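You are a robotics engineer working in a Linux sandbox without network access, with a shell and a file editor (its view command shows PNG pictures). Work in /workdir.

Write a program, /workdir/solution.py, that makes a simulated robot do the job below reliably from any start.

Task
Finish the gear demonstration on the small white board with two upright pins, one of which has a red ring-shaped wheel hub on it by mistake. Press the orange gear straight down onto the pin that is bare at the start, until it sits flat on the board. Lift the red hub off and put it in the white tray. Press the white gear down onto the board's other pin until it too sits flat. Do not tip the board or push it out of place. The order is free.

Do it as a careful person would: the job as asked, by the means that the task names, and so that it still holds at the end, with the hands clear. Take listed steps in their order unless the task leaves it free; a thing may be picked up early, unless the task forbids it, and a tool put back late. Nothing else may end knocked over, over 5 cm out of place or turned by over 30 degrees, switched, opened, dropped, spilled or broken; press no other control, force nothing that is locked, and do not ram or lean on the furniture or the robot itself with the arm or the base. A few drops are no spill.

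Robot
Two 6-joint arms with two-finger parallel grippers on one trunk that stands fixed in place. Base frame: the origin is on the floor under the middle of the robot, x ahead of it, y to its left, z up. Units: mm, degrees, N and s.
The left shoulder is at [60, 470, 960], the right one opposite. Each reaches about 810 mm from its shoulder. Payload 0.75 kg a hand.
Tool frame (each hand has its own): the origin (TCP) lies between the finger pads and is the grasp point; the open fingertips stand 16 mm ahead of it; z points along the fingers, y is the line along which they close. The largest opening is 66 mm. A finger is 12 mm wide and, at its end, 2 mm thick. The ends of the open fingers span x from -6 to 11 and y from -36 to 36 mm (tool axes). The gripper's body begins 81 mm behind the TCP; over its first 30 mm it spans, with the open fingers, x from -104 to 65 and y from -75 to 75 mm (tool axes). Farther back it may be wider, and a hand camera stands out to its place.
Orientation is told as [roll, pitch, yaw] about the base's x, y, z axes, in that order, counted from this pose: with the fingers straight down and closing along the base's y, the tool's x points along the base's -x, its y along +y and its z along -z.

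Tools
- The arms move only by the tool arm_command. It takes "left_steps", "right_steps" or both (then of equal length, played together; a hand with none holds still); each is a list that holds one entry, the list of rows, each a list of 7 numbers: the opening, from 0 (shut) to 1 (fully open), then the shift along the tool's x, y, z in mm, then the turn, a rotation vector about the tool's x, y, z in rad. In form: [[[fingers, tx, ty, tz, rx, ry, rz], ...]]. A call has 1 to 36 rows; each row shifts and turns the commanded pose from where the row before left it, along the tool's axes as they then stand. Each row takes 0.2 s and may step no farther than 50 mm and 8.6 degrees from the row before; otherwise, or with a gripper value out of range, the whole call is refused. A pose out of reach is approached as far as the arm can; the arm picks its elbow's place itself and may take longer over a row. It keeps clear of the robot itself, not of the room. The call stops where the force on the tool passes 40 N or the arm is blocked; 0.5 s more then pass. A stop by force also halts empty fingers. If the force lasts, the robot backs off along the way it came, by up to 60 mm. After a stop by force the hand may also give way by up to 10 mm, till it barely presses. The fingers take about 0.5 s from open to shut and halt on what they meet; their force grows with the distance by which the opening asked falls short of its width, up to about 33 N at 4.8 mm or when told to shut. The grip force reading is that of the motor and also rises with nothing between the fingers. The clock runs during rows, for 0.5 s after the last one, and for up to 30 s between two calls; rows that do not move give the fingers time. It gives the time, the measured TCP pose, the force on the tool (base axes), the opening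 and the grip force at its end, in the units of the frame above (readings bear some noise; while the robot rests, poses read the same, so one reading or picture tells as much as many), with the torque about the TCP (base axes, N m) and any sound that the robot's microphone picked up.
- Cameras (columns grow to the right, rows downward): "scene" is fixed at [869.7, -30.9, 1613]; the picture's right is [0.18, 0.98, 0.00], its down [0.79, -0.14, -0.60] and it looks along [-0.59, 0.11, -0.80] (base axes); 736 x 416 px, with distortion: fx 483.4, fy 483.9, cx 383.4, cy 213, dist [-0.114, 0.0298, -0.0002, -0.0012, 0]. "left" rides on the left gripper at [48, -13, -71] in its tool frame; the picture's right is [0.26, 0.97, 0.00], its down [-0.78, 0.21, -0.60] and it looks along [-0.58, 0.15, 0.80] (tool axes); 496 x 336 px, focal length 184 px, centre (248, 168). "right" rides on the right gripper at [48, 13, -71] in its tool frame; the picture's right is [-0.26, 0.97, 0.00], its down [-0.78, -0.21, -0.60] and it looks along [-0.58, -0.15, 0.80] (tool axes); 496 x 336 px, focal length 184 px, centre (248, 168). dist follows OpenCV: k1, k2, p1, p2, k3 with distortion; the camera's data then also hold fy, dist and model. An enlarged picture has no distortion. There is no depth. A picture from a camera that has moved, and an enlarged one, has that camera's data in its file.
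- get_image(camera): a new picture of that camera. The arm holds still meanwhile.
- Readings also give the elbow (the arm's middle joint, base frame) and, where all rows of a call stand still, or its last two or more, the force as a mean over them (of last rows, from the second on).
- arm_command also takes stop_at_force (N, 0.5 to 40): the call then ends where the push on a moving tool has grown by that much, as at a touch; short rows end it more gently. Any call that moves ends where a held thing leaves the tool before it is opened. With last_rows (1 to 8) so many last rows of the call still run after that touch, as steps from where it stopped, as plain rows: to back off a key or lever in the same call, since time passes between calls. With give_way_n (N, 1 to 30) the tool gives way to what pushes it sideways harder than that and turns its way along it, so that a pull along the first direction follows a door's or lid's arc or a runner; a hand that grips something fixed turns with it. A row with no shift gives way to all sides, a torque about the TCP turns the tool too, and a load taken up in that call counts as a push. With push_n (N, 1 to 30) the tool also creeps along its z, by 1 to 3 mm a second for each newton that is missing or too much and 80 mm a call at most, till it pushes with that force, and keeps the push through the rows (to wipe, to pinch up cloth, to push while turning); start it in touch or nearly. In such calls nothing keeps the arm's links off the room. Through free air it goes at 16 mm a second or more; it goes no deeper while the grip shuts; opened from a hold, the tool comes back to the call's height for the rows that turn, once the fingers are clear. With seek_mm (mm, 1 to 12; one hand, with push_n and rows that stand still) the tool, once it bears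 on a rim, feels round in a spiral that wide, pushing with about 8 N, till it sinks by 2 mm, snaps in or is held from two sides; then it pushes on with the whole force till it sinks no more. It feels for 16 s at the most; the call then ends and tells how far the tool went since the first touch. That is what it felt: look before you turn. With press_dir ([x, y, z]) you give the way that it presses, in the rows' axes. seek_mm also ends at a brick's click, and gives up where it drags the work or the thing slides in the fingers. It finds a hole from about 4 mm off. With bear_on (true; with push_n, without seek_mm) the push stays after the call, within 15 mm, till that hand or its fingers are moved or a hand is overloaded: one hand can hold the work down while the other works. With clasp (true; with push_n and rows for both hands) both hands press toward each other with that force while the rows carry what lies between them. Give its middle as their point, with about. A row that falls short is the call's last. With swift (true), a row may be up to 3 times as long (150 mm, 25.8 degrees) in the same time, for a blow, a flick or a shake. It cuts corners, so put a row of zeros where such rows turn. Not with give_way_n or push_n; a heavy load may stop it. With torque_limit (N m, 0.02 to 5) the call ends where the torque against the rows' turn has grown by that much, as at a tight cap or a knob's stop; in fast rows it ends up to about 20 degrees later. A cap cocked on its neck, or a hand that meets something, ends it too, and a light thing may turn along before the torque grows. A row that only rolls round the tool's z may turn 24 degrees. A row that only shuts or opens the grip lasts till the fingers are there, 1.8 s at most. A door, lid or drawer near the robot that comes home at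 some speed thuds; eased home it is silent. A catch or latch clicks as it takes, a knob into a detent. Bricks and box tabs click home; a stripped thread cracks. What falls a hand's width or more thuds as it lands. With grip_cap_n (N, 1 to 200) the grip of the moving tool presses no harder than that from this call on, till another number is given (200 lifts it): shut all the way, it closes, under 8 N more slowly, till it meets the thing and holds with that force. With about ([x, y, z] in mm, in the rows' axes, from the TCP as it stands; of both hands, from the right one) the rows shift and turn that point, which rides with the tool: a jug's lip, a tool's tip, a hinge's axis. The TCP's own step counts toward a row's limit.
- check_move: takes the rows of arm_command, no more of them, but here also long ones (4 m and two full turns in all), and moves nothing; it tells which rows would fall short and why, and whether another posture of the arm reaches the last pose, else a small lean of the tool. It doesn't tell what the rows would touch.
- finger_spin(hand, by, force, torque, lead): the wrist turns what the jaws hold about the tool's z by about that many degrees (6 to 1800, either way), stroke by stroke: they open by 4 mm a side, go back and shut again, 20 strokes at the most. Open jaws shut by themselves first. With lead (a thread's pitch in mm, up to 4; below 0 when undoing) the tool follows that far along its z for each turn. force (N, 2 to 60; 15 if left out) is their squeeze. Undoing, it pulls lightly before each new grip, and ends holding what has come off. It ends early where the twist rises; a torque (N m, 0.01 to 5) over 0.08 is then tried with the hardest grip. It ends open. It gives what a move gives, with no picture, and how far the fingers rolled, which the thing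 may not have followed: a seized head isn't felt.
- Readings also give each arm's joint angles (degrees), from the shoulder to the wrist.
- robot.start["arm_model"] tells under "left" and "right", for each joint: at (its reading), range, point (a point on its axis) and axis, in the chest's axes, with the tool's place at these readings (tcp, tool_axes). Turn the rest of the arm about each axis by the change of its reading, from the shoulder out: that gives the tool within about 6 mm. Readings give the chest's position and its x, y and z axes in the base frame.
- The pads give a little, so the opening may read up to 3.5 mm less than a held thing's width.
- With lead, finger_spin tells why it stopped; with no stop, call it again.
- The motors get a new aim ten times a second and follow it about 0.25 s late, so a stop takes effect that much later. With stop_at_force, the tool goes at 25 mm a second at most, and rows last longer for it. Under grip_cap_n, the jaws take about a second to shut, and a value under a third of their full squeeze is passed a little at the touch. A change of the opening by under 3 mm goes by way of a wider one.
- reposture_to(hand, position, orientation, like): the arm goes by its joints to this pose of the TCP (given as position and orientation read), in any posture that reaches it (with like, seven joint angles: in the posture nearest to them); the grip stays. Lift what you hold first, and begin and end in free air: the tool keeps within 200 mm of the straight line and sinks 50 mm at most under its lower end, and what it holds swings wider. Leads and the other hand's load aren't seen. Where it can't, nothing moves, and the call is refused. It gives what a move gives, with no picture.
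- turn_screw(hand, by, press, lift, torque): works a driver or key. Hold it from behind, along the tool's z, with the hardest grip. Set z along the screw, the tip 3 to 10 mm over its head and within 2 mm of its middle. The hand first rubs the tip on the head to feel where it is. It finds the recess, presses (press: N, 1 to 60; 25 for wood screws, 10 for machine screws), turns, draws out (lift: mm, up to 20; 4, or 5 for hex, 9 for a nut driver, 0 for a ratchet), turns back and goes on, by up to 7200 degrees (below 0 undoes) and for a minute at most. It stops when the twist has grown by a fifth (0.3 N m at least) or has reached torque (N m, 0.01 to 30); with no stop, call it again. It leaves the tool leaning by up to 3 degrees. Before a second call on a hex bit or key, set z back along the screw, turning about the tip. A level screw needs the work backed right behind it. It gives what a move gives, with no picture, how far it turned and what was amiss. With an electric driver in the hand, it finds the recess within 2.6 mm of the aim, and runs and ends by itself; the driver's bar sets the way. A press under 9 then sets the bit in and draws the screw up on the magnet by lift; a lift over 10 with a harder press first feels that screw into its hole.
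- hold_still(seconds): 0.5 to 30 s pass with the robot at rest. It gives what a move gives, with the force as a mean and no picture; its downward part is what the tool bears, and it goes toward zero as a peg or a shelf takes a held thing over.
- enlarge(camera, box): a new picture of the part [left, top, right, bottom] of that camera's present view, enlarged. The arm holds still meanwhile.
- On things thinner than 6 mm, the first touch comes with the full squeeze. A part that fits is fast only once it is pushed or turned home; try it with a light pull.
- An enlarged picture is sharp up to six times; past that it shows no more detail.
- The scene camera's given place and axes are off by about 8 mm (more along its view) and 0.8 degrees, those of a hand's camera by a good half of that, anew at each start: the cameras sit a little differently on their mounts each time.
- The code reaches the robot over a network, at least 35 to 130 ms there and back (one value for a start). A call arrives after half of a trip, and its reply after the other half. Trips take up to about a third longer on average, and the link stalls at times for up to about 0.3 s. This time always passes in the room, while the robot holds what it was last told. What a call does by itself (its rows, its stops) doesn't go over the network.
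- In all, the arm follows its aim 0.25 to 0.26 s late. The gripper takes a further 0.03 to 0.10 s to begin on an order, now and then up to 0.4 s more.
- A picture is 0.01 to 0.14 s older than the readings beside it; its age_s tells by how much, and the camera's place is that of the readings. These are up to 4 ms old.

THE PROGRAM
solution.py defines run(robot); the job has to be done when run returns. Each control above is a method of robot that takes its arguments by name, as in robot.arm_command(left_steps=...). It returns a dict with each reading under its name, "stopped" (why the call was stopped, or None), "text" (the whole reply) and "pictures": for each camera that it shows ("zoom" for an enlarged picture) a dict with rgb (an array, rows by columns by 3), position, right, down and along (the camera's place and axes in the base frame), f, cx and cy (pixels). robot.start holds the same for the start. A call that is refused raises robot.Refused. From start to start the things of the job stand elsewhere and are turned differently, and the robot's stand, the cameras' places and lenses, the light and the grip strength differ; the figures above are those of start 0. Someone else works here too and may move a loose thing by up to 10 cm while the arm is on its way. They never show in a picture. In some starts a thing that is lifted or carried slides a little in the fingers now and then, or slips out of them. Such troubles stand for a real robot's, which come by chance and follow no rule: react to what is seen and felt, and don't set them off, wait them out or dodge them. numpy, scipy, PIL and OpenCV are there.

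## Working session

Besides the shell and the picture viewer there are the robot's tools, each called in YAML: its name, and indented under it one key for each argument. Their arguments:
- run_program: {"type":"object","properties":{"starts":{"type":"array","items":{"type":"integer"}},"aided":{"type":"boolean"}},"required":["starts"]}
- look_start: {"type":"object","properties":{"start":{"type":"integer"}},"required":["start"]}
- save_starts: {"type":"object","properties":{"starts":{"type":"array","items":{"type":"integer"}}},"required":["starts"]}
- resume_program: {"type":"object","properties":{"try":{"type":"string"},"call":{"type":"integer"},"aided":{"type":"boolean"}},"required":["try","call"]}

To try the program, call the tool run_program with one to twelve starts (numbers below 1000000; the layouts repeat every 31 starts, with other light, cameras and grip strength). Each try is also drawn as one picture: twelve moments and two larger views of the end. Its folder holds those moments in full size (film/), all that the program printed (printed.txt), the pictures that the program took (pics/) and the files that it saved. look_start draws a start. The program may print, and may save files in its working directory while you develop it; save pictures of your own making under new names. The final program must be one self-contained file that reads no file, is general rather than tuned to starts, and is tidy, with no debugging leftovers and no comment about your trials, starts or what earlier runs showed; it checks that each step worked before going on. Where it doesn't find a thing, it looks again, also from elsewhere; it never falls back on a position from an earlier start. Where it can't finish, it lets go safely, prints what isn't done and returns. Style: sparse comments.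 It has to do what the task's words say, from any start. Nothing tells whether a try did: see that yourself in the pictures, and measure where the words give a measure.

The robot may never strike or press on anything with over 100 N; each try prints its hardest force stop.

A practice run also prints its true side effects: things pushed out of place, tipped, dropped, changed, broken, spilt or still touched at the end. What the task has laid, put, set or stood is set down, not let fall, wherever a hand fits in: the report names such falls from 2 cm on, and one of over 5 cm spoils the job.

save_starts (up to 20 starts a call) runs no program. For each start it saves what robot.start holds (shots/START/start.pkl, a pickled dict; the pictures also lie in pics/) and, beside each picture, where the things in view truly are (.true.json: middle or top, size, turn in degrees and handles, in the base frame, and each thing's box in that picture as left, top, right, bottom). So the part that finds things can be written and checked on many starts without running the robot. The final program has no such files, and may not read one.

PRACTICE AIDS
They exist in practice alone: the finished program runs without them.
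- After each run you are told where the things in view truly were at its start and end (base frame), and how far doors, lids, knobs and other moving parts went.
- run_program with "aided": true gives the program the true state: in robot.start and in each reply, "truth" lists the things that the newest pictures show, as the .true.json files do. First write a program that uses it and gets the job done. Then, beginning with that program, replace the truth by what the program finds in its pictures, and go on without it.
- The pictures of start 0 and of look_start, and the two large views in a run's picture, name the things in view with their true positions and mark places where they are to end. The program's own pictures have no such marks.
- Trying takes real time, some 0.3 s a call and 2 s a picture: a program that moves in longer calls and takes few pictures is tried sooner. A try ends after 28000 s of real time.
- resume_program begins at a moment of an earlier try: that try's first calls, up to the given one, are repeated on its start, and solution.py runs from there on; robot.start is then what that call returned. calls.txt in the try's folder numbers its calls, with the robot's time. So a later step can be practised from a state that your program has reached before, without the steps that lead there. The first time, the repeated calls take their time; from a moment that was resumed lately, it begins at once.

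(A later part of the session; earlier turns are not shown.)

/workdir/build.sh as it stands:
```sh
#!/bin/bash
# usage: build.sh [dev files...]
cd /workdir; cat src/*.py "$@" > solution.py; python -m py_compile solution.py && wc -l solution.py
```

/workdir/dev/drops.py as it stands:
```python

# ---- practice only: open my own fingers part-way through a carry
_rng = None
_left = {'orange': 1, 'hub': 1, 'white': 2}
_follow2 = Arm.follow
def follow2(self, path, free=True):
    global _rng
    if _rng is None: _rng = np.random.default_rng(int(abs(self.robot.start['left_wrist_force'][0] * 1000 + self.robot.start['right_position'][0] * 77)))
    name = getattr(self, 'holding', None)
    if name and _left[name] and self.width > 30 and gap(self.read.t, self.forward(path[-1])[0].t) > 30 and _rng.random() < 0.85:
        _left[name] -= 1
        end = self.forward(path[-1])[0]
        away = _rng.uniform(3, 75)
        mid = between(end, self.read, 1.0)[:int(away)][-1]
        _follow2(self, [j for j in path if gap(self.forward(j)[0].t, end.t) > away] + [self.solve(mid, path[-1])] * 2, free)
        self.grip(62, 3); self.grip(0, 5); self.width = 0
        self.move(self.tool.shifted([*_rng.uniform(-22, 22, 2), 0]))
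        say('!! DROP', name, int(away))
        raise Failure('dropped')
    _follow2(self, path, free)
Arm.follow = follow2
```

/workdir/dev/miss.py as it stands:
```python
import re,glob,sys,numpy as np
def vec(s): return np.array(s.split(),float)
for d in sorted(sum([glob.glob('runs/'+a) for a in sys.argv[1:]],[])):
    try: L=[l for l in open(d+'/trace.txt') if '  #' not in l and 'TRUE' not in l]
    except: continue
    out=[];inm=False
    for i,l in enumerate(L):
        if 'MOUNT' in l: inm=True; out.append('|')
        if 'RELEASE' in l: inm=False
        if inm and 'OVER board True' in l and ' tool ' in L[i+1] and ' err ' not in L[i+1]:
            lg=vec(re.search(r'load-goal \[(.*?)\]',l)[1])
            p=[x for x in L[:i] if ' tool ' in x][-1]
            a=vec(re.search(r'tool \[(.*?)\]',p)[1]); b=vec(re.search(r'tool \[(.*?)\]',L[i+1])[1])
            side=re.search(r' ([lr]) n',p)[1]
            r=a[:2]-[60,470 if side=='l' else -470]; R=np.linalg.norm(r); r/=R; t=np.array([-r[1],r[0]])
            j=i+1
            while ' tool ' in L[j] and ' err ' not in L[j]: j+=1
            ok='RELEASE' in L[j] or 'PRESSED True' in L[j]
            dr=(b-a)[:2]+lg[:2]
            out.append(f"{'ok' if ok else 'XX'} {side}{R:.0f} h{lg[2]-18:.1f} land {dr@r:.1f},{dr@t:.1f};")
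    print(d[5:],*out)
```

```bash
cd /workdir && python dev/rep.py '037*'; python dev/miss.py '037*'; python dev/bite.py '037*'; for s in 319 122; do echo; echo $s; grep -n -B7 -A3 "TRUE gear board" runs/037_start$s/trace.txt | tail -n +12 | grep -v "#\|TRUE gear (" | cut -c1-170; done
```

```text
== 037_start104  160.0  pics 48
   (482,70,0,0)@0.0 [L orange 30] MOUNT@24.9:3looks RELE(482,69,0,0)@39.3 [L hub 30] [R hub 10] spot@92.2tray [L white 20] MOUNT@123.1:6looks
   low  cpu 13
== 037_start122  223.6  pics 83
   (525,120,0,0)@0.0 [L orange 25] MOUN(525,119,0,0)@52.3 MOUNT@28.2:6looks [L hub 25] PICK(525,118,-1,0)@74.0 [R hub 30] spot@109.0tray [L white 25] MOUN(523,119,0,0)@207.7 MOUN(524,118,-1,0)@210.3 MOUN(525,118,-1,0)@213.2 MOUNT@145.9:15looks RELE(525,117,-1,0)@215.1
   low #48b0.72 cpu 25
== 037_start314  140.0  pics 38
   (561,120,0,0)@0.0 [L orange 30] MOUNT@22.9:3looks [L hub 25] PICK(561,119,0,0)@49.8 [R hub 30] spot@84.2tray [L white 30] MOUN(561,120,0,0)@126.1 MOUNT@114.9:3looks RELE(561,119,0,0)@131.0
   low #36b0.75 cpu 11
== 037_start319  194.9  pics 66
   (546,170,0,0)@0.0 [L orange 10] MOUN(545,170,0,0)@56.4 MOUNT@27.0:6looks [L hub 20] PICK(544,169,-1,0)@72.6 PICK(544,167,-2,0)@74.3 [R hub 30] spot@108.1tray [L white 20] OVERFALSE@162.2 MOUNT@142.8:9looks RELE(543,167,-2,0)@185.9
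   low #38b0.75 #39b0.66 #42b0.68 #45b0.68 #48b0.48 cpu 31
037_start104 | ok l552 h3.1 land -0.1,0.3; | ok l598 h4.6 land -1.0,0.5;
037_start122 | ok l554 h3.5 land -0.6,-0.9; | XX l603 h-0.0 land 0.2,0.6; ok l603 h3.5 land -2.8,-0.5;
037_start314 | ok l581 h2.9 land -1.0,-0.1; | ok l630 h2.3 land -1.3,-0.1;
037_start319 | ok l545 h1.6 land -0.5,0.3; | ok l592 h3.5 land -0.6,-0.4;
037_start319 [ 1.3 -0.7 -0.9] [-1. -3. -2.]
037_start122 [ 3.8  0.1 -0.2] [ 0. -1. -1.]
037_start104 [ 2.6  0.7 -0.3] [0. 0. 0.]
037_start314 [ 1.7  0.7 -0.3] [ 0. -1.  0.]
16 final [-0.9  -0.75 -0.1   0.25  0.4   0.7   0.7 ] first [-0.6   -0.225  0.475  1.6    2.725  3.825  3.9  ] two 0.6875

319
74-  56.4      l n4 tool [516.5 173.4 943.4] cmd-read [ 1.1 -3.7 11.4] F [ 6.2 -2.8  5.8] w 48.2
76-  56.4        TRUE wheel hub (573.0, 166.0, 913.0, 0.0, 0)
78:  56.4        TRUE gear board (545.0, 170.0, 913.0, 0.0, 0)
79-  58.5      l n8 tool [516.4 173.1 928.7] cmd-read [ 1.4 -3.4 10.2] F [ 4.4 -2.6  6.3] w 48.2
80-  58.5   PRESSED True [-0.16 -0.35 -0.31]
81-  58.5 RELEASE left
--
99-  66.7 PICK left hub 20
100-  69.9      l n11 tool [573.5 170.8 945.5] cmd-read [ 1.8 -3.8 12.3] F [ 4.7 -1.6  6.2] w 66.1 settle err [ 0.25 -1.08 -0.19] [-0.2  0.2  0. ]
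102-  71.6      l n5 tool [572.3 170.3 933. ] cmd-read [ 3.  -3.3 10.9] F [ 5.6 -2.9  7.2] w 66.1
103-  72.6      l n2 tool [572.  170.4 931. ] cmd-read [ 3.3 -3.4 11.7] F [ 6.1 -2.6  5.8] w 66.1
104-  72.6        TRUE wheel hub (571.0, 164.0, 914.0, -1.0, 0)
105:  72.6        TRUE gear board (544.0, 169.0, 913.0, -1.0, 0)
106-  74.3      l n5 tool [572.  170.3 930.8] cmd-read [ 3.3 -3.3 11.9] F [-14.5   9.   -0.3] w 50.8
108-  74.3        TRUE wheel hub (572.0, 162.0, 947.0, -1.0, 0)
109:  74.3        TRUE gear board (544.0, 167.0, 913.0, -2.0, 0)
110-  75.9      l n5 tool [572.1 167.7 964.3] cmd-read [ 2.1 -0.7 42.5] F [-4.   1.5 -9.6] w 50.8 move err [ 0.1 -2.6  2.3] [ 0.   0.  -0.1]
112-  75.9 SET_DOWN left [426.65  54.11 900.  ] yaw 0.0 tilt 0.00
--
268- 185.9      l n7 tool [571.3 171.9 929.4] cmd-read [ 3.1 -1.3 11.1] F [ 5.7 -3.2  5.9] w 48.6
269- 185.9   PRESSED True [-0.32 -0.86 -0.53]
270- 185.9 RELEASE left
273: 185.9        TRUE gear board (543.0, 167.0, 913.0, -2.0, 0)
274- 186.7      l n1 tool [570.4 172.1 930.4] cmd-read [ 4.7 -3.3 18.1] F [-20.2  12.7  -4.9] w 48.6
276- 188.2      l n4 tool [570.5 171.7 930.7] cmd-read [ 4.6 -2.9 17.8] F [-8.8  6.8 -0.9] w 57.0

122
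77-  52.3      l n5 tool [490.3 121.5 944.3] cmd-read [ 2.8 -3.3  8.9] F [ 2.3 -3.1  7. ] w 48.1
79:  52.3        TRUE gear board (525.0, 119.0, 913.0, 0.0, 0)
80-  54.5      l n8 tool [492.  120.6 931.3] cmd-read [ 2.5 -2.   6.8] F [ 1.4 -2.8  9.2] w 48.1
81-  54.5   PRESSED True [ 0.33 -1.43  0.62]
82-  54.5 RELEASE left
--
104-  71.0      l n4 tool [552.1 114.9 935.8] cmd-read [ 2.3 -2.7 10.4] F [ 1.4 -1.1  6.1] w 66.0
105-  72.2      l n3 tool [551.4 115.3 932.1] cmd-read [ 3.  -3.1 11.1] F [ 3.6 -2.5  6.7] w 66.0
107-  72.2        TRUE wheel hub (552.0, 115.0, 913.0, 0.0, 0)
108-  74.0      l n5 tool [551.3 115.2 931.8] cmd-read [ 3.1 -3.  11.4] F [-3.9  3.9  3.6] w 50.7
109-  74.0        TRUE wheel hub (552.0, 114.0, 947.0, 0.0, 1)
110:  74.0        TRUE gear board (525.0, 118.0, 913.0, -1.0, 0)
111-  75.6      l n5 tool [551.  114.9 965.2] cmd-read [ 1.8 -3.8 45. ] F [ 0.2  0.6 -9. ] w 50.7 move err [-0.3 -0.3  2.1] [-0.3 -0.4 -0.2]
113-  75.6 SET_DOWN left [488.03   7.86 900.  ] yaw 0.0 tilt 0.00
--
294- 207.7   OVER board True load-goal [ 0.21  0.82 21.54] tilt 0.14 held [ 6.96  0.46 21.43] rise 2.1 [ 2.57 -1.06 -1.43]
297: 207.7        TRUE gear board (523.0, 119.0, 913.0, 0.0, 0)
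298- 210.3      l n5 tool [548.7 120.7 940.8] cmd-read [ 3.1 -4.4 15.9] F [ 7.5 -4.5  5.6] w 48.0
301: 210.3        TRUE gear board (524.0, 118.0, 913.0, -1.0, 0)
302- 212.2      l n6 tool [551.6 118.4 934. ] cmd-read [ 3.4 -3.5 10.7] F [ 3.  -2.   6.4] w 48.0
304- 213.2      l n2 tool [551.7 118.3 932.5] cmd-read [ 3.3 -3.4 10.2] F [ 0.4 -0.1  5.6] w 48.0
307: 213.2        TRUE gear board (525.0, 118.0, 913.0, -1.0, 0)
308- 214.2      l n2 tool [552.4 117.9 930.5] cmd-read [ 2.6 -3.  10.2] F [ 1.4 -1.8  7. ] w 48.0
309- 214.2   PRESSED True [ 0.59 -1.58  0.21]
310- 214.2 RELEASE left
311- 215.1      l n1 tool [552.4 117.7 930.5] cmd-read [ 2.2 -4.1 20.3] F [-5.2  2.6 -0.5] w 48.0
313: 215.1        TRUE gear board (525.0, 117.0, 913.0, -1.0, 0)
314- 216.7      l n4 tool [551.8 117.5 930.3] cmd-read [ 2.8 -3.9 20.5] F [-0.7  1.3  0. ] w 57.2
316- 218.3      l n5 tool [551.6 117.  956.1] cmd-read [ 2.7 -3.1 43.7] F [-0.8  0.8 -9.3] w 57.2 move err [-0.2 -0.5  3.8] [-0.4 -0.3 -0.2]
```

```bash
cd /workdir && awk '$1>=145 && $1<=212' runs/037_start122/trace.txt | grep -v "TRUE gear (49\|white q" | cut -c1-170
```

```text
 145.9      l n6 tool [532.4 206.7 962.3] cmd-read [ 2.8 -2.8 36.4] F [ -0.9   1.  -10.1] w 48.9 move err [ 0.4 -1.8  1.3] [-0.3 -0.  -0.2]
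 145.9 MOUNT left
 145.9 THREAD left 1.5042945296553047
 145.9        TRUE gear (549.0, 117.0, 943.0, -74.0, 0)
 148.0      l n6 tool [547.8 118.1 960.7] cmd-read [ 4.7 -4.4 15.7] F [-19.3  15.5  -4.7] w 48.9 move err [-2.06  1.54  0.52] [ 0.2 -0.1  0.2]
 148.0   #38 orange q 0.93 s 0.27 [497.67 122.25 907.4 ] yaw 4.1 tilt 0.34 d [ 2.4  3.4 -0.6] 0.3s
 148.0   #39 board q 0.87 s 0.34 [526.76 120.45 900.89] yaw -5.3 tilt 0.05 d [-0.5  0.7  0.9] 0.6s
 148.0   OVER board True load-goal [-4.02 -0.86 30.54] tilt 0.29 held [ 6.52  0.4  20.28] rise 1.6 [ 2.71 -0.32 -1.47]
 148.0        TRUE gear (554.0, 118.0, 935.0, -74.0, 0)
 151.7      l n10 tool [553.1 118.6 951.3] cmd-read [ 0.8 -2.9 12. ] F [-4.5  4.1  2.7] w 48.9 settle err [ 0.87 -1.04 -1.8 ] [-0.1  0.1 -0.2]
 151.7   #41 orange q 0.95 s 0.26 [497.07 122.14 907.32] yaw 4.0 tilt 0.28 d [ 0.2 -1.1 -0.7] 0.1s
 151.7   #42 board q 1.00 s 0.29 [526.85 120.52 900.71] yaw -5.3 tilt 0.09 d [-0.3  1.1  0.7] 0.7s
 151.7   OVER board True load-goal [ 1.11 -0.25 21.87] tilt 0.10 held [ 6.55  0.39 20.26] rise 1.8 [ 2.49 -0.37 -1.37]
 151.7        TRUE gear (551.0, 120.0, 932.0, -74.0, 0)
 155.7      l n10 tool [550.1 120.3 949.1] cmd-read [ 3.1 -3.9 13. ] F [-6.2  4.2  0.5] w 48.9 settle err [-2.19  0.58 -1.23] [-0.2  0.3  0.2]
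 155.7   #44 orange q 0.93 s 0.18 [497.16 122.14 907.58] yaw 4.2 tilt 0.27 d [ 0.2 -1.2 -0.4] 0.1s
 155.7   #45 board q 0.80 s 0.27 [526.65 120.19 900.72] yaw -5.3 tilt 0.15 d [-0.5  1.   0.7] 1.4s
 155.7   OVER board True load-goal [-1.58  1.29 19.45] tilt 0.54 held [ 6.49  0.42 20.37] rise 1.6 [ 2.74 -0.57 -1.49]
 155.7        TRUE gear (553.0, 120.0, 933.0, -74.0, 0)
 160.4      l n10 tool [551.6 121.1 949.4] cmd-read [ 2.1 -5.2 13.4] F [ 5.7 -3.5  6.3] w 48.9 settle err [-0.5   1.56 -1.02] [ 0.2 -0.1 -0.1]
 160.4   #47 orange q 0.90 s 0.21 [497.06 121.79 907.42] yaw 4.1 tilt 0.22 d [ 0.4 -1.1 -0.6] 0.1s
 160.4   #48 board q 0.72 s 0.30 [526.62 120.23 900.67] yaw -5.3 tilt 0.12 d [-0.3  1.1  0.7] 1.2s
 160.4   OVER board True load-goal [-0.15  1.84 20.08] tilt 0.22 held [ 6.55  0.4  20.28] rise 1.5 [ 2.67 -0.43 -1.45]
 160.4        TRUE gear (552.0, 120.0, 932.0, -74.0, 0)
 164.8      l n10 tool [551.4 120.7 948.6] cmd-read [ 2.2 -5.4 14.7] F [-6.   6.6  1.5] w 48.9 settle err [-0.66  1.35 -1.78] [ 0.3  0.1 -0. ]
 164.8   #50 orange q 0.90 s 0.19 [496.99 122.25 907.28] yaw 4.2 tilt 0.06 d [ 0.3 -0.7 -0.7] 0.1s
 164.8   #51 board q 0.86 s 0.28 [526.48 120.5  900.72] yaw -5.3 tilt 0.23 d [-0.4  1.   0.7] 0.7s
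 164.8   OVER board True load-goal [-0.64  2.01 19.12] tilt 0.27 held [ 6.52  0.4  20.31] rise 1.5 [ 2.84 -0.5  -1.53]
 164.8        TRUE gear (551.0, 118.0, 937.0, -74.0, 0)
 166.9      l n2 tool [550.3 118.7 953.6] cmd-read [ 4.  -3.2 38.9] F [-3.9  3.  -8.1] w 48.9 move err [-1.26 -2.27  1.41] [-0.1  0.1 -0. ]
 166.9        TRUE gear (553.0, 118.0, 936.0, -74.0, 0)
 169.6      l n10 tool [551.6 118.3 952.6] cmd-read [ 2.1 -3.5 11.6] F [-2.6  2.8  3. ] w 48.9 settle err [-0.34 -1.19  2.22] [-0.1  0.1 -0.1]
 169.6   #53 orange q 0.98 s 0.24 [497.18 122.02 907.08] yaw 4.1 tilt 0.20 d [ 0.7 -1.1 -0.9] 0.1s
 169.6   #54 board q 1.00 s 0.29 [526.73 120.4  900.69] yaw -5.3 tilt 0.16 d [-0.4  1.   0.7] 0.6s
 169.6   OVER board True load-goal [-0.17 -0.63 23.24] tilt 0.19 held [ 6.51  0.41 20.33] rise 1.7 [ 2.6  -0.33 -1.42]
 169.6        TRUE gear (553.0, 118.0, 935.0, -64.0, 0)
 173.4      l n10 tool [552.5 118.6 952.1] cmd-read [ 1.3 -3.2 11.3] F [ 3.5 -3.5  6.9] w 48.1 settle err [ 0.47 -1.07  1.76] [-0.4 -0.   0. ]
 173.4   #56 orange q 0.96 s 0.27 [497.03 122.25 907.38] yaw 4.0 tilt 0.11 d [ 0.2 -1.1 -0.6] 0.1s
 173.4   #57 board q 0.78 s 0.31 [526.53 120.54 900.76] yaw -5.4 tilt 0.06 d [-0.3  1.1  0.8] 1.1s
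 173.4   OVER board True load-goal [ 0.38 -0.56 21.93] tilt 0.41 held [ 6.93  0.38 20.79] rise 1.5 [ 2.62 -0.23 -1.42]
 173.4        TRUE gear (554.0, 121.0, 932.0, -74.0, 0)
 177.8      l n11 tool [553.2 121.9 949.2] cmd-read [ 0.8 -5.6 14.2] F [-7.9  6.1 -0.2] w 48.1 settle err [ 0.79  1.81 -1.77] [0.2 0.1 0.2]
 177.8   #59 orange q 0.91 s 0.16 [496.37 122.25 907.49] yaw 4.1 tilt 0.62 d [-0.3 -1.1 -0.5] 0.1s
 177.8   #60 board q 0.91 s 0.15 [526.16 120.58 900.63] yaw -5.4 tilt 0.26 d [-0.5  1.3  0.6] 0.6s
 177.8   OVER board True load-goal [ 1.32  2.75 19.83] tilt 0.62 held [ 6.88  0.39 20.84] rise 2.0 [ 2.52 -1.01 -1.4 ]
 177.8        TRUE gear (553.0, 119.0, 934.0, -73.0, 2)
 181.7      l n10 tool [552.1 120.2 952.2] cmd-read [ 1.1 -4.8 12. ] F [ 4.3 -2.2  5. ] w 48.0 settle err [-0.01  0.17  1.17] [ 0.3 -0.2 -0.3]
 181.7   #62 orange q 0.92 s 0.17 [497.33 121.66 907.1 ] yaw 4.1 tilt 0.23 d [ 1.  -1.5 -0.9] 0.1s
 181.7   #63 board q 0.91 s 0.15 [526.73 120.28 900.68] yaw -5.3 tilt 0.20 d [-0.5  1.3  0.7] 0.5s
 181.7   OVER board True load-goal [ 0.55  1.1  21.61] tilt 1.95 held [ 7.    0.45 21.4 ] rise 2.3 [ 2.47 -1.05 -1.38]
 181.7        TRUE gear (552.0, 118.0, 934.0, -74.0, 0)
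 185.2      l n10 tool [550.7 119.3 951.9] cmd-read [ 1.9 -3.5 12.6] F [-9.5  6.6  0.2] w 48.0 settle err [-1.01 -1.09  0.39] [-0.2  0.1 -0.1]
 185.2   #65 orange q 0.88 s 0.16 [497.26 121.47 907.28] yaw 4.0 tilt 0.26 d [ 0.4 -1.4 -0.7] 0.1s
 185.2   #66 board q 0.84 s 0.15 [526.4  119.96 900.55] yaw -5.4 tilt 0.20 d [-0.5  1.2  0.5] 0.5s
 185.2   OVER board True load-goal [-0.78 -0.27 21.33] tilt 0.34 held [ 7.06  0.43 21.3 ] rise 2.3 [ 2.57 -1.01 -1.43]
 185.2        TRUE gear (552.0, 119.0, 934.0, -74.0, 0)
 188.9      l n10 tool [550.5 120.7 951.8] cmd-read [ 2.5 -4.7 12.6] F [-4.7  3.6  3.4] w 48.0 settle err [-1.37  0.63  0.36] [-0.   0.2  0.1]
 188.9   #68 orange q 0.90 s 0.15 [497.14 121.57 907.53] yaw 4.0 tilt 0.11 d [ 0.5 -1.1 -0.5] 0.1s
 188.9   #69 board q 0.86 s 0.14 [526.49 120.1  900.61] yaw -5.4 tilt 0.21 d [-0.5  1.3  0.6] 0.6s
 188.9   OVER board True load-goal [-0.97  1.06 21.1 ] tilt 0.21 held [ 7.03  0.46 21.32] rise 2.1 [ 2.62 -1.08 -1.46]
 188.9        TRUE gear (553.0, 118.0, 933.0, -74.0, 1)
 192.7      l n10 tool [551.  119.  951.1] cmd-read [ 2.3 -3.3 13.2] F [ 5.5 -2.   7.2] w 48.0 settle err [-0.73 -1.   -0.3 ] [ 0.3 -0.2 -0.2]
 192.7   #71 orange q 0.90 s 0.16 [497.21 121.38 907.37] yaw 4.0 tilt 0.36 d [ 0.6 -1.4 -0.6] 0.1s
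 192.7   #72 board q 0.85 s 0.14 [526.47 120.13 900.57] yaw -5.4 tilt 0.25 d [-0.5  1.3  0.6] 0.7s
 192.7   OVER board True load-goal [-0.24 -0.28 20.61] tilt 0.44 held [ 7.02  0.44 21.4 ] rise 2.1 [ 2.56 -0.99 -1.42]
 192.7        TRUE gear (553.0, 120.0, 931.0, -74.0, 0)
 196.7      l n10 tool [551.2 120.7 948.6] cmd-read [ 2.2 -4.5 16. ] F [ 7.5 -4.3  7.3] w 48.0 settle err [-0.53  0.62 -2.87] [0.1 0.1 0.3]
 196.7   #74 orange q 0.92 s 0.15 [497.02 121.55 907.22] yaw 4.0 tilt 0.17 d [ 0.3 -1.2 -0.8] 0.1s
 196.7   #75 board q 0.79 s 0.13 [526.39 120.12 900.56] yaw -5.4 tilt 0.24 d [-0.5  1.3  0.6] 1.2s
 196.7   OVER board True load-goal [ 0.06  1.28 17.97] tilt 0.06 held [ 6.95  0.46 21.44] rise 2.3 [ 2.6  -1.04 -1.44]
 196.7        TRUE gear (553.0, 119.0, 929.0, -74.0, 0)
 199.8      l n4 tool [551.6 119.8 947.6] cmd-read [ 1.6 -4.2 12.2] F [ 3.4 -1.6  5.3] w 48.0
 199.8        TRUE gear (554.0, 118.0, 939.0, -74.0, 0)
 201.0      l n3 tool [552.  118.9 957.2] cmd-read [ 2.  -3.6 44.6] F [ 0.3  0.5 -9.7] w 48.0 move err [ 0.4  -0.9   3.96] [-0.1 -0.1  0. ]
 201.0        TRUE gear (553.0, 120.0, 936.0, -74.0, 0)
 203.7      l n10 tool [551.6 121.4 953.6] cmd-read [ 1.2 -5.  12.5] F [ 3.3 -1.7  7.1] w 48.0 settle err [0.37 0.9  2.14] [-0.1 -0.3 -0.2]
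 203.7   #77 orange q 0.91 s 0.17 [497.07 121.62 907.65] yaw 4.0 tilt 0.15 d [ 0.5 -1.1 -0.3] 0.1s
 203.7   #78 board q 0.90 s 0.15 [526.44 120.14 900.6 ] yaw -5.4 tilt 0.19 d [-0.5  1.2  0.6] 0.7s
 203.7   OVER board True load-goal [ 0.39  1.77 23.09] tilt 0.39 held [ 7.    0.46 21.39] rise 2.1 [ 2.58 -1.11 -1.44]
 203.7        TRUE gear (553.0, 119.0, 934.0, -74.0, 0)
 207.7      l n10 tool [551.5 120.3 952.1] cmd-read [ 1.  -4.3 13.1] F [ 4.4 -2.6  6. ] w 48.0 settle err [ 0.24 -0.19  0.64] [ 0.1 -0.1  0.1]
 207.7   #80 orange q 0.89 s 0.16 [497.34 121.42 907.35] yaw 4.0 tilt 0.31 d [ 0.7 -1.4 -0.7] 0.1s
 207.7   #81 board q 0.91 s 0.14 [526.61 120.1  900.62] yaw -5.4 tilt 0.25 d [-0.5  1.3  0.6] 0.7s
 207.7   OVER board True load-goal [ 0.21  0.82 21.54] tilt 0.14 held [ 6.96  0.46 21.43] rise 2.1 [ 2.57 -1.06 -1.43]
 207.7        TRUE gear (550.0, 119.0, 923.0, -74.0, 1)
 207.7        TRUE gear board (523.0, 119.0, 913.0, 0.0, 0)
 210.3      l n5 tool [548.7 120.7 940.8] cmd-read [ 3.1 -4.4 15.9] F [ 7.5 -4.5  5.6] w 48.0
 210.3        TRUE gear (553.0, 117.0, 916.0, -74.0, 0)
 210.3        TRUE gear board (524.0, 118.0, 913.0, -1.0, 0)
```

```bash
cd /workdir && ./build.sh dev/hooks.py dev/drops.py
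```

```text
1472 solution.py
```

run_program:
  starts: [101,107,118,203]
  aided: true

```text
start 101: the program ran to its end; ended at 237 s after 161 calls; force stops 0; side effects: none; picture: runs/038_start101/film.png
truly, at the start (base frame, mm): bored gear middle [453.0, 25.0, 904.0], turned 53.0 degrees; first gear pin top [500.0, 133.0, 908.0], turned -90.0 degrees; wheel hub middle [558.0, 130.0, 913.0], turned 0.0 degrees; white sorting tray top [520.0, -107.0, 903.0], turned 0.0 degrees; bored gear middle [508.0, 226.0, 904.0], turned -29.0 degrees; second gear pin top [558.0, 133.0, 908.0], turned -90.0 degrees; sorting tray middle [520.0, -107.0, 911.0], turned 0.0 degrees; gear board middle [530.0, 133.0, 913.0], turned 0.0 degrees; third island drawer middle [486.0, -183.0, 784.0], slid to 0.0 (shut 0.0, open 312.0); printed cube middle [700.0, 83.0, 914.0], turned 25.0 degrees; second island drawer middle [486.0, 401.0, 784.0], slid to 0.0 (shut 0.0, open 312.0)
truly, at the end (base frame, mm): bored gear middle [500.0, 131.0, 912.0], turned 94.0 degrees; first gear pin top [500.0, 132.0, 908.0], turned -91.0 degrees; wheel hub middle [520.0, -105.0, 908.0], turned -19.0 degrees; white sorting tray top [520.0, -107.0, 903.0], turned 0.0 degrees; bored gear middle [557.0, 131.0, 912.0], turned -54.0 degrees; second gear pin top [558.0, 132.0, 908.0], turned -91.0 degrees; glue stick middle [640.0, 500.0, 948.0], turned 0.0 degrees; white printer model dial middle [665.0, -425.0, 940.0], turned to -0.0 degrees (shut 0.0, open 60.0); gear board middle [530.0, 132.0, 913.0], turned -1.0 degrees; sorting tray middle [520.0, -107.0, 911.0], turned 0.0 degrees; third island drawer middle [486.0, -183.0, 784.0], slid to 0.0 (shut 0.0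, open 312.0); white printer bed carriage middle [723.0, -575.0, 1021.0], slid to -0.0 (shut -50.0, open 30.0); white printer build plate middle [723.0, -575.0, 1057.0], turned -90.0 degrees
truly, parts that move: third island drawer slides from 0 (shut) to 312 (open) mm: 0 at the start, 0 to 0 on the way, 0 at the end; second island drawer slides from 0 (shut) to 312 (open) mm: 0 at the start, 0 to 0 on the way, 0 at the end; white printer bed carriage slides from -50 (shut) to 30 (open) mm: -0 at the start, -0 to -0 on the way, -0 at the end; second pull-out board slides from 0 (shut) to 300 (open) mm: 0 at the start, 0 to 0 on the way, 0 at the end; wheel hub rib slides from 0 (shut) to 2 (open) mm: -0 at the start, -0 to -0 on the way, -0 at the end; third pull-out board slides from 0 (shut) to 300 (open) mm: 0 at the start, 0 to 0 on the way, 0 at the end; white printer model dial turns from 0 (shut) to 60 (open) degrees: -0 at the start, -0 to -0 on the way, -0 at the end
Done: both gears sit on their pins and the hub is in the tray.

start 107: the program ran to its end; ended at 260 s after 162 calls; force stops 0; side effects: none; picture: runs/038_start107/film.png
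truly, at the start (base frame, mm): bored gear middle [431.0, 66.0, 904.0], turned 116.0 degrees; first gear pin top [513.0, 170.0, 908.0], turned -90.0 degrees; wheel hub middle [571.0, 166.0, 913.0], turned 0.0 degrees; white sorting tray top [533.0, -70.0, 903.0], turned 0.0 degrees; bored gear middle [496.0, 269.0, 904.0], turned 82.0 degrees; second gear pin top [571.0, 170.0, 908.0], turned -90.0 degrees; gear board middle [543.0, 170.0, 913.0], turned 0.0 degrees; sorting tray middle [533.0, -70.0, 911.0], turned 0.0 degrees; second island drawer middle [436.0, 351.0, 784.0], slid to 0.0 (shut 0.0, open 312.0); glue stick middle [590.0, 450.0, 948.0], turned 0.0 degrees; third island drawer middle [436.0, -233.0, 784.0], slid to 0.0 (shut 0.0, open 312.0); printed cube middle [713.0, 120.0, 914.0], turned 25.0 degrees; hex driver middle [690.0, 470.0, 910.0], turned 80.0 degrees
truly, at the end (base frame, mm): bored gear middle [511.0, 166.0, 912.0], turned 167.0 degrees; first gear pin top [511.0, 166.0, 908.0], turned -90.0 degrees; wheel hub middle [523.0, -72.0, 908.0], turned -31.0 degrees; white sorting tray top [533.0, -70.0, 903.0], turned 0.0 degrees; bored gear middle [569.0, 166.0, 912.0], turned 77.0 degrees; second gear pin top [569.0, 166.0, 908.0], turned -90.0 degrees; white printer model dial middle [615.0, -475.0, 940.0], turned to -0.0 degrees (shut 0.0, open 60.0); gear board middle [541.0, 166.0, 913.0], turned 0.0 degrees; white printer bed carriage middle [673.0, -625.0, 1021.0], slid to -0.0 (shut -50.0, open 30.0); white printer build plate middle [673.0, -625.0, 1057.0], turned -90.0 degrees; white printer gantry middle [658.0, -625.0, 1232.0], slid to -0.0 (shut -100.0, open 10.0); sorting tray middle [533.0, -70.0, 911.0], turned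 0.0 degrees
truly, parts that move: second island drawer slides from 0 (shut) to 312 (open) mm: 0 at the start, 0 to 0 on the way, 0 at the end; third island drawer slides from 0 (shut) to 312 (open) mm: 0 at the start, 0 to 0 on the way, 0 at the end; white printer model dial turns from 0 (shut) to 60 (open) degrees: -0 at the start, -0 to -0 on the way, -0 at the end; white printer bed carriage slides from -50 (shut) to 30 (open) mm: -0 at the start, -0 to -0 on the way, -0 at the end; white printer gantry slides from -100 (shut) to 10 (open) mm: -0 at the start, -0 to -0 on the way, -0 at the end; wheel hub rib slides from 0 (shut) to 2 (open) mm: -0 at the start, -0 to -0 on the way, -0 at the end
Done: both gears sit on their pins and the hub is in the tray.

start 118: the program ran to its end; ended at 293 s after 175 calls; force stops 0; side effects: none; picture: runs/038_start118/film.png
truly, at the start (base frame, mm): bored gear middle [348.0, 17.0, 904.0], turned -164.0 degrees; first gear pin top [455.0, 120.0, 908.0], turned -90.0 degrees; wheel hub middle [513.0, 116.0, 913.0], turned 0.0 degrees; white sorting tray top [475.0, -120.0, 903.0], turned 0.0 degrees; bored gear middle [444.0, 223.0, 904.0], turned 99.0 degrees; second gear pin top [513.0, 120.0, 908.0], turned -90.0 degrees; gear board middle [485.0, 120.0, 913.0], turned 0.0 degrees; sorting tray middle [475.0, -120.0, 911.0], turned 0.0 degrees; second island drawer middle [486.0, 301.0, 784.0], slid to 0.0 (shut 0.0, open 312.0); printed cube middle [655.0, 70.0, 914.0], turned 25.0 degrees; third island drawer middle [486.0, -283.0, 784.0], slid to 0.0 (shut 0.0, open 312.0); glue stick middle [640.0, 400.0, 948.0], turned 0.0 degrees
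truly, at the end (base frame, mm): bored gear middle [453.0, 120.0, 912.0], turned -140.0 degrees; first gear pin top [454.0, 120.0, 908.0], turned -91.0 degrees; wheel hub middle [479.0, -123.0, 908.0], turned -32.0 degrees; white sorting tray top [475.0, -120.0, 903.0], turned 0.0 degrees; bored gear middle [511.0, 119.0, 912.0], turned 90.0 degrees; second gear pin top [512.0, 120.0, 908.0], turned -91.0 degrees; second island drawer middle [486.0, 301.0, 784.0], slid to 0.0 (shut 0.0, open 312.0); third island drawer middle [486.0, -283.0, 784.0], slid to 0.0 (shut 0.0, open 312.0); sorting tray middle [475.0, -120.0, 911.0], turned 0.0 degrees; gear board middle [484.0, 120.0, 913.0], turned -1.0 degrees; white printer model dial middle [665.0, -525.0, 940.0], turned to -0.0 degrees (shut 0.0, open 60.0)
truly, parts that move: second island drawer slides from 0 (shut) to 312 (open) mm: 0 at the start, 0 to 0 on the way, 0 at the end; third island drawer slides from 0 (shut) to 312 (open) mm: 0 at the start, 0 to 0 on the way, 0 at the end; white printer model dial turns from 0 (shut) to 60 (open) degrees: -0 at the start, -0 to -0 on the way, -0 at the end; second pull-out board slides from 0 (shut) to 300 (open) mm: 0 at the start, 0 to 0 on the way, 0 at the end; wheel hub rib slides from 0 (shut) to 2 (open) mm: -0 at the start, -0 to -0 on the way, -0 at the end; third pull-out board slides from 0 (shut) to 300 (open) mm: 0 at the start, 0 to 0 on the way, 0 at the end
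Done: both gears sit on their pins and the hub is in the tray.

start 203: the program ran to its end; ended at 252 s after 154 calls; force stops 0; side effects: none; picture: runs/038_start203/film.png
truly, at the start (base frame, mm): bored gear middle [428.0, 22.0, 904.0], turned 62.0 degrees; first gear pin top [392.0, 120.0, 908.0], turned -90.0 degrees; wheel hub middle [450.0, 116.0, 913.0], turned 0.0 degrees; white sorting tray top [412.0, -120.0, 903.0], turned 0.0 degrees; bored gear middle [378.0, 247.0, 904.0], turned 84.0 degrees; second gear pin top [450.0, 120.0, 908.0], turned -90.0 degrees; sorting tray middle [412.0, -120.0, 911.0], turned 0.0 degrees; gear board middle [422.0, 120.0, 913.0], turned 0.0 degrees; glue stick middle [640.0, 400.0, 948.0], turned 0.0 degrees; second island drawer middle [486.0, 301.0, 784.0], slid to 0.0 (shut 0.0, open 312.0); printed cube middle [592.0, 70.0, 914.0], turned 25.0 degrees; third island drawer middle [486.0, -283.0, 784.0], slid to 0.0 (shut 0.0, open 312.0); printed cube middle [662.0, -20.0, 914.0], turned 50.0 degrees; hex driver middle [740.0, 420.0, 910.0], turned 80.0 degrees
truly, at the end (base frame, mm): bored gear middle [391.0, 120.0, 912.0], turned 89.0 degrees; first gear pin top [392.0, 120.0, 908.0], turned -90.0 degrees; wheel hub middle [413.0, -124.0, 908.0], turned -14.0 degrees; white sorting tray top [412.0, -120.0, 903.0], turned 0.0 degrees; bored gear middle [450.0, 119.0, 912.0], turned 176.0 degrees; second gear pin top [450.0, 120.0, 908.0], turned -90.0 degrees; sorting tray middle [412.0, -120.0, 911.0], turned 0.0 degrees; gear board middle [422.0, 120.0, 913.0], turned 0.0 degrees; second island drawer middle [486.0, 301.0, 784.0], slid to 0.0 (shut 0.0, open 312.0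); third island drawer middle [486.0, -283.0, 784.0], slid to 0.0 (shut 0.0, open 312.0); white printer model dial middle [665.0, -525.0, 940.0], turned to -0.0 degrees (shut 0.0, open 60.0)
truly, parts that move: second island drawer slides from 0 (shut) to 312 (open) mm: 0 at the start, 0 to 0 on the way, 0 at the end; third island drawer slides from 0 (shut) to 312 (open) mm: 0 at the start, 0 to 0 on the way, 0 at the end; second pull-out board slides from 0 (shut) to 300 (open) mm: 0 at the start, 0 to 0 on the way, 0 at the end; wheel hub rib slides from 0 (shut) to 2 (open) mm: -0 at the start, -0 to -0 on the way, -0 at the end; third pull-out board slides from 0 (shut) to 300 (open) mm: 0 at the start, 0 to 0 on the way, 0 at the end; white printer model dial turns from 0 (shut) to 60 (open) degrees: -0 at the start, -0 to -0 on the way, -0 at the end
Done: both gears sit on their pins and the hub is in the tray.
```

```bash
cd /workdir && python dev/rep.py '038*' | grep -v "^   low" | cut -c1-500; ./build.sh && cp solution.py out/final_candidate3.py && md5sum solution.py && (python -m pyflakes solution.py 2>&1 | head); grep -n "open(\|imwrite\|pickle\|truth\|import " solution.py; grep -n "#" solution.py | grep -v -- "-----"
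```

```text
== 038_start101  237.0  pics 60
   (530,133,0,0)@0.0 [L orange 15] 33.6 !! DROP orange 54 33.6 !! FAIL in thread dropped 33.6 !! FAIL in mount dropped LET_GO@33.6 [L orange 15] MOUNT@49.5:2looks [L hub 25] PICK(530,132,0,0)@74.9 82.6 !! DROP hub 44 82.6 !! FAIL in set_down dropped LET_GO@82.6 [L hub 25] [R hub 30] spot@142.8tray [L white 20] 178.9 !! DROP white 27 178.9 !! FAIL in thread dropped 178.9 !! FAIL in mount dropped LET_GO@178.9 spot@182.8white [L white 20] PICK(530,132,-1,0)@200.5 MOUN(530,132,0,0)@223.1 MOUN(530,13
== 038_start107  259.9  pics 60
   (543,170,0,0)@0.0 spot@16.3orange [L orange 15] 40.0 !! DROP orange 26 40.0 !! FAIL in thread dropped 40.0 !! FAIL in mount dropped LET_GO@40.0 [L orange 10] MOUNT@67.3:4looks RELE(543,169,0,0)@86.0 RELE(541,166,0,0)@86.8 [L hub 15] [R hub 30] 147.0 !! DROP hub 9 147.0 !! FAIL in put_in_tray dropped LET_GO@147.0 [L white 25] 179.1 !! DROP white 26 179.1 !! FAIL in thread dropped 179.1 !! FAIL in mount dropped LET_GO@179.1 spot@183.6white [L white 25] 210.8 !! DROP white 17 210.8 !! FAIL in th
== 038_start118  292.8  pics 84
   (485,120,0,0)@0.0 [L orange 10] 19.4 !! FAIL in pick the orange is not where it was LET_GO@19.4 spot@29.2orange [L orange 20] 52.4 !! DROP orange 30 52.4 !! FAIL in thread dropped 52.4 !! FAIL in mount dropped LET_GO@52.4 spot@57.2orange [L orange 10] MOUNT@72.2:4looks RELE(484,120,0,0)@94.3 [L hub 15] 117.0 !! DROP hub 46 117.0 !! FAIL in set_down dropped LET_GO@117.0 [R hub 25] spot@149.5tray [L white 15] 184.2 !! DROP white 54 184.2 !! FAIL in thread dropped 184.2 !! FAIL in mount dropped 
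== 038_start203  251.8  pics 56
   (422,120,0,0)@0.0 [L orange 15] 31.2 !! DROP orange 72 31.2 !! FAIL in thread dropped 31.2 !! FAIL in mount dropped LET_GO@31.2 [L orange 10] MOUNT@45.9:3looks [L hub 10] 86.2 !! DROP hub 48 86.2 !! FAIL in set_down dropped LET_GO@86.2 [R hub 25] spot@113.0tray [L white 10] 149.1 !! DROP white 20 149.1 !! FAIL in thread dropped 149.1 !! FAIL in mount dropped LET_GO@149.1 [L white 10] 181.1 !! DROP white 30 181.1 !! FAIL in thread dropped 181.1 !! FAIL in mount dropped LET_GO@181.1 spot@186.8w
1335 solution.py
81e94ccc9f21d46880595ac65fc225ee  solution.py
python3.13: No module named pyflakes
7:from contextlib import suppress
8:from copy import copy
10:import cv2
11:import numpy as np
12:from scipy.spatial.transform import Rotation
99:# An outline is an array of rows (point, tangent) in the part's own frame, whose origin
100:# is the middle of its underside. It depends on the eye's place in that frame.
659:GRIPPER_SIDE = turn("y", -20) @ [-1, 0, 0]  # the camera sees its own gripper only on this side of itself
739:SIDE_VIEW = 36  # seen more nearly along the board, a held gear hides the board's end
1054:            # Fingertips that are down on the board would drag it along as they shut.
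1112:            # A gear is surer to find than the plain edges of the board, so it leads the search.
1138:        nudges = [0.0, 0.6, -0.7]  # along the line of sight, where the camera is least sure
```

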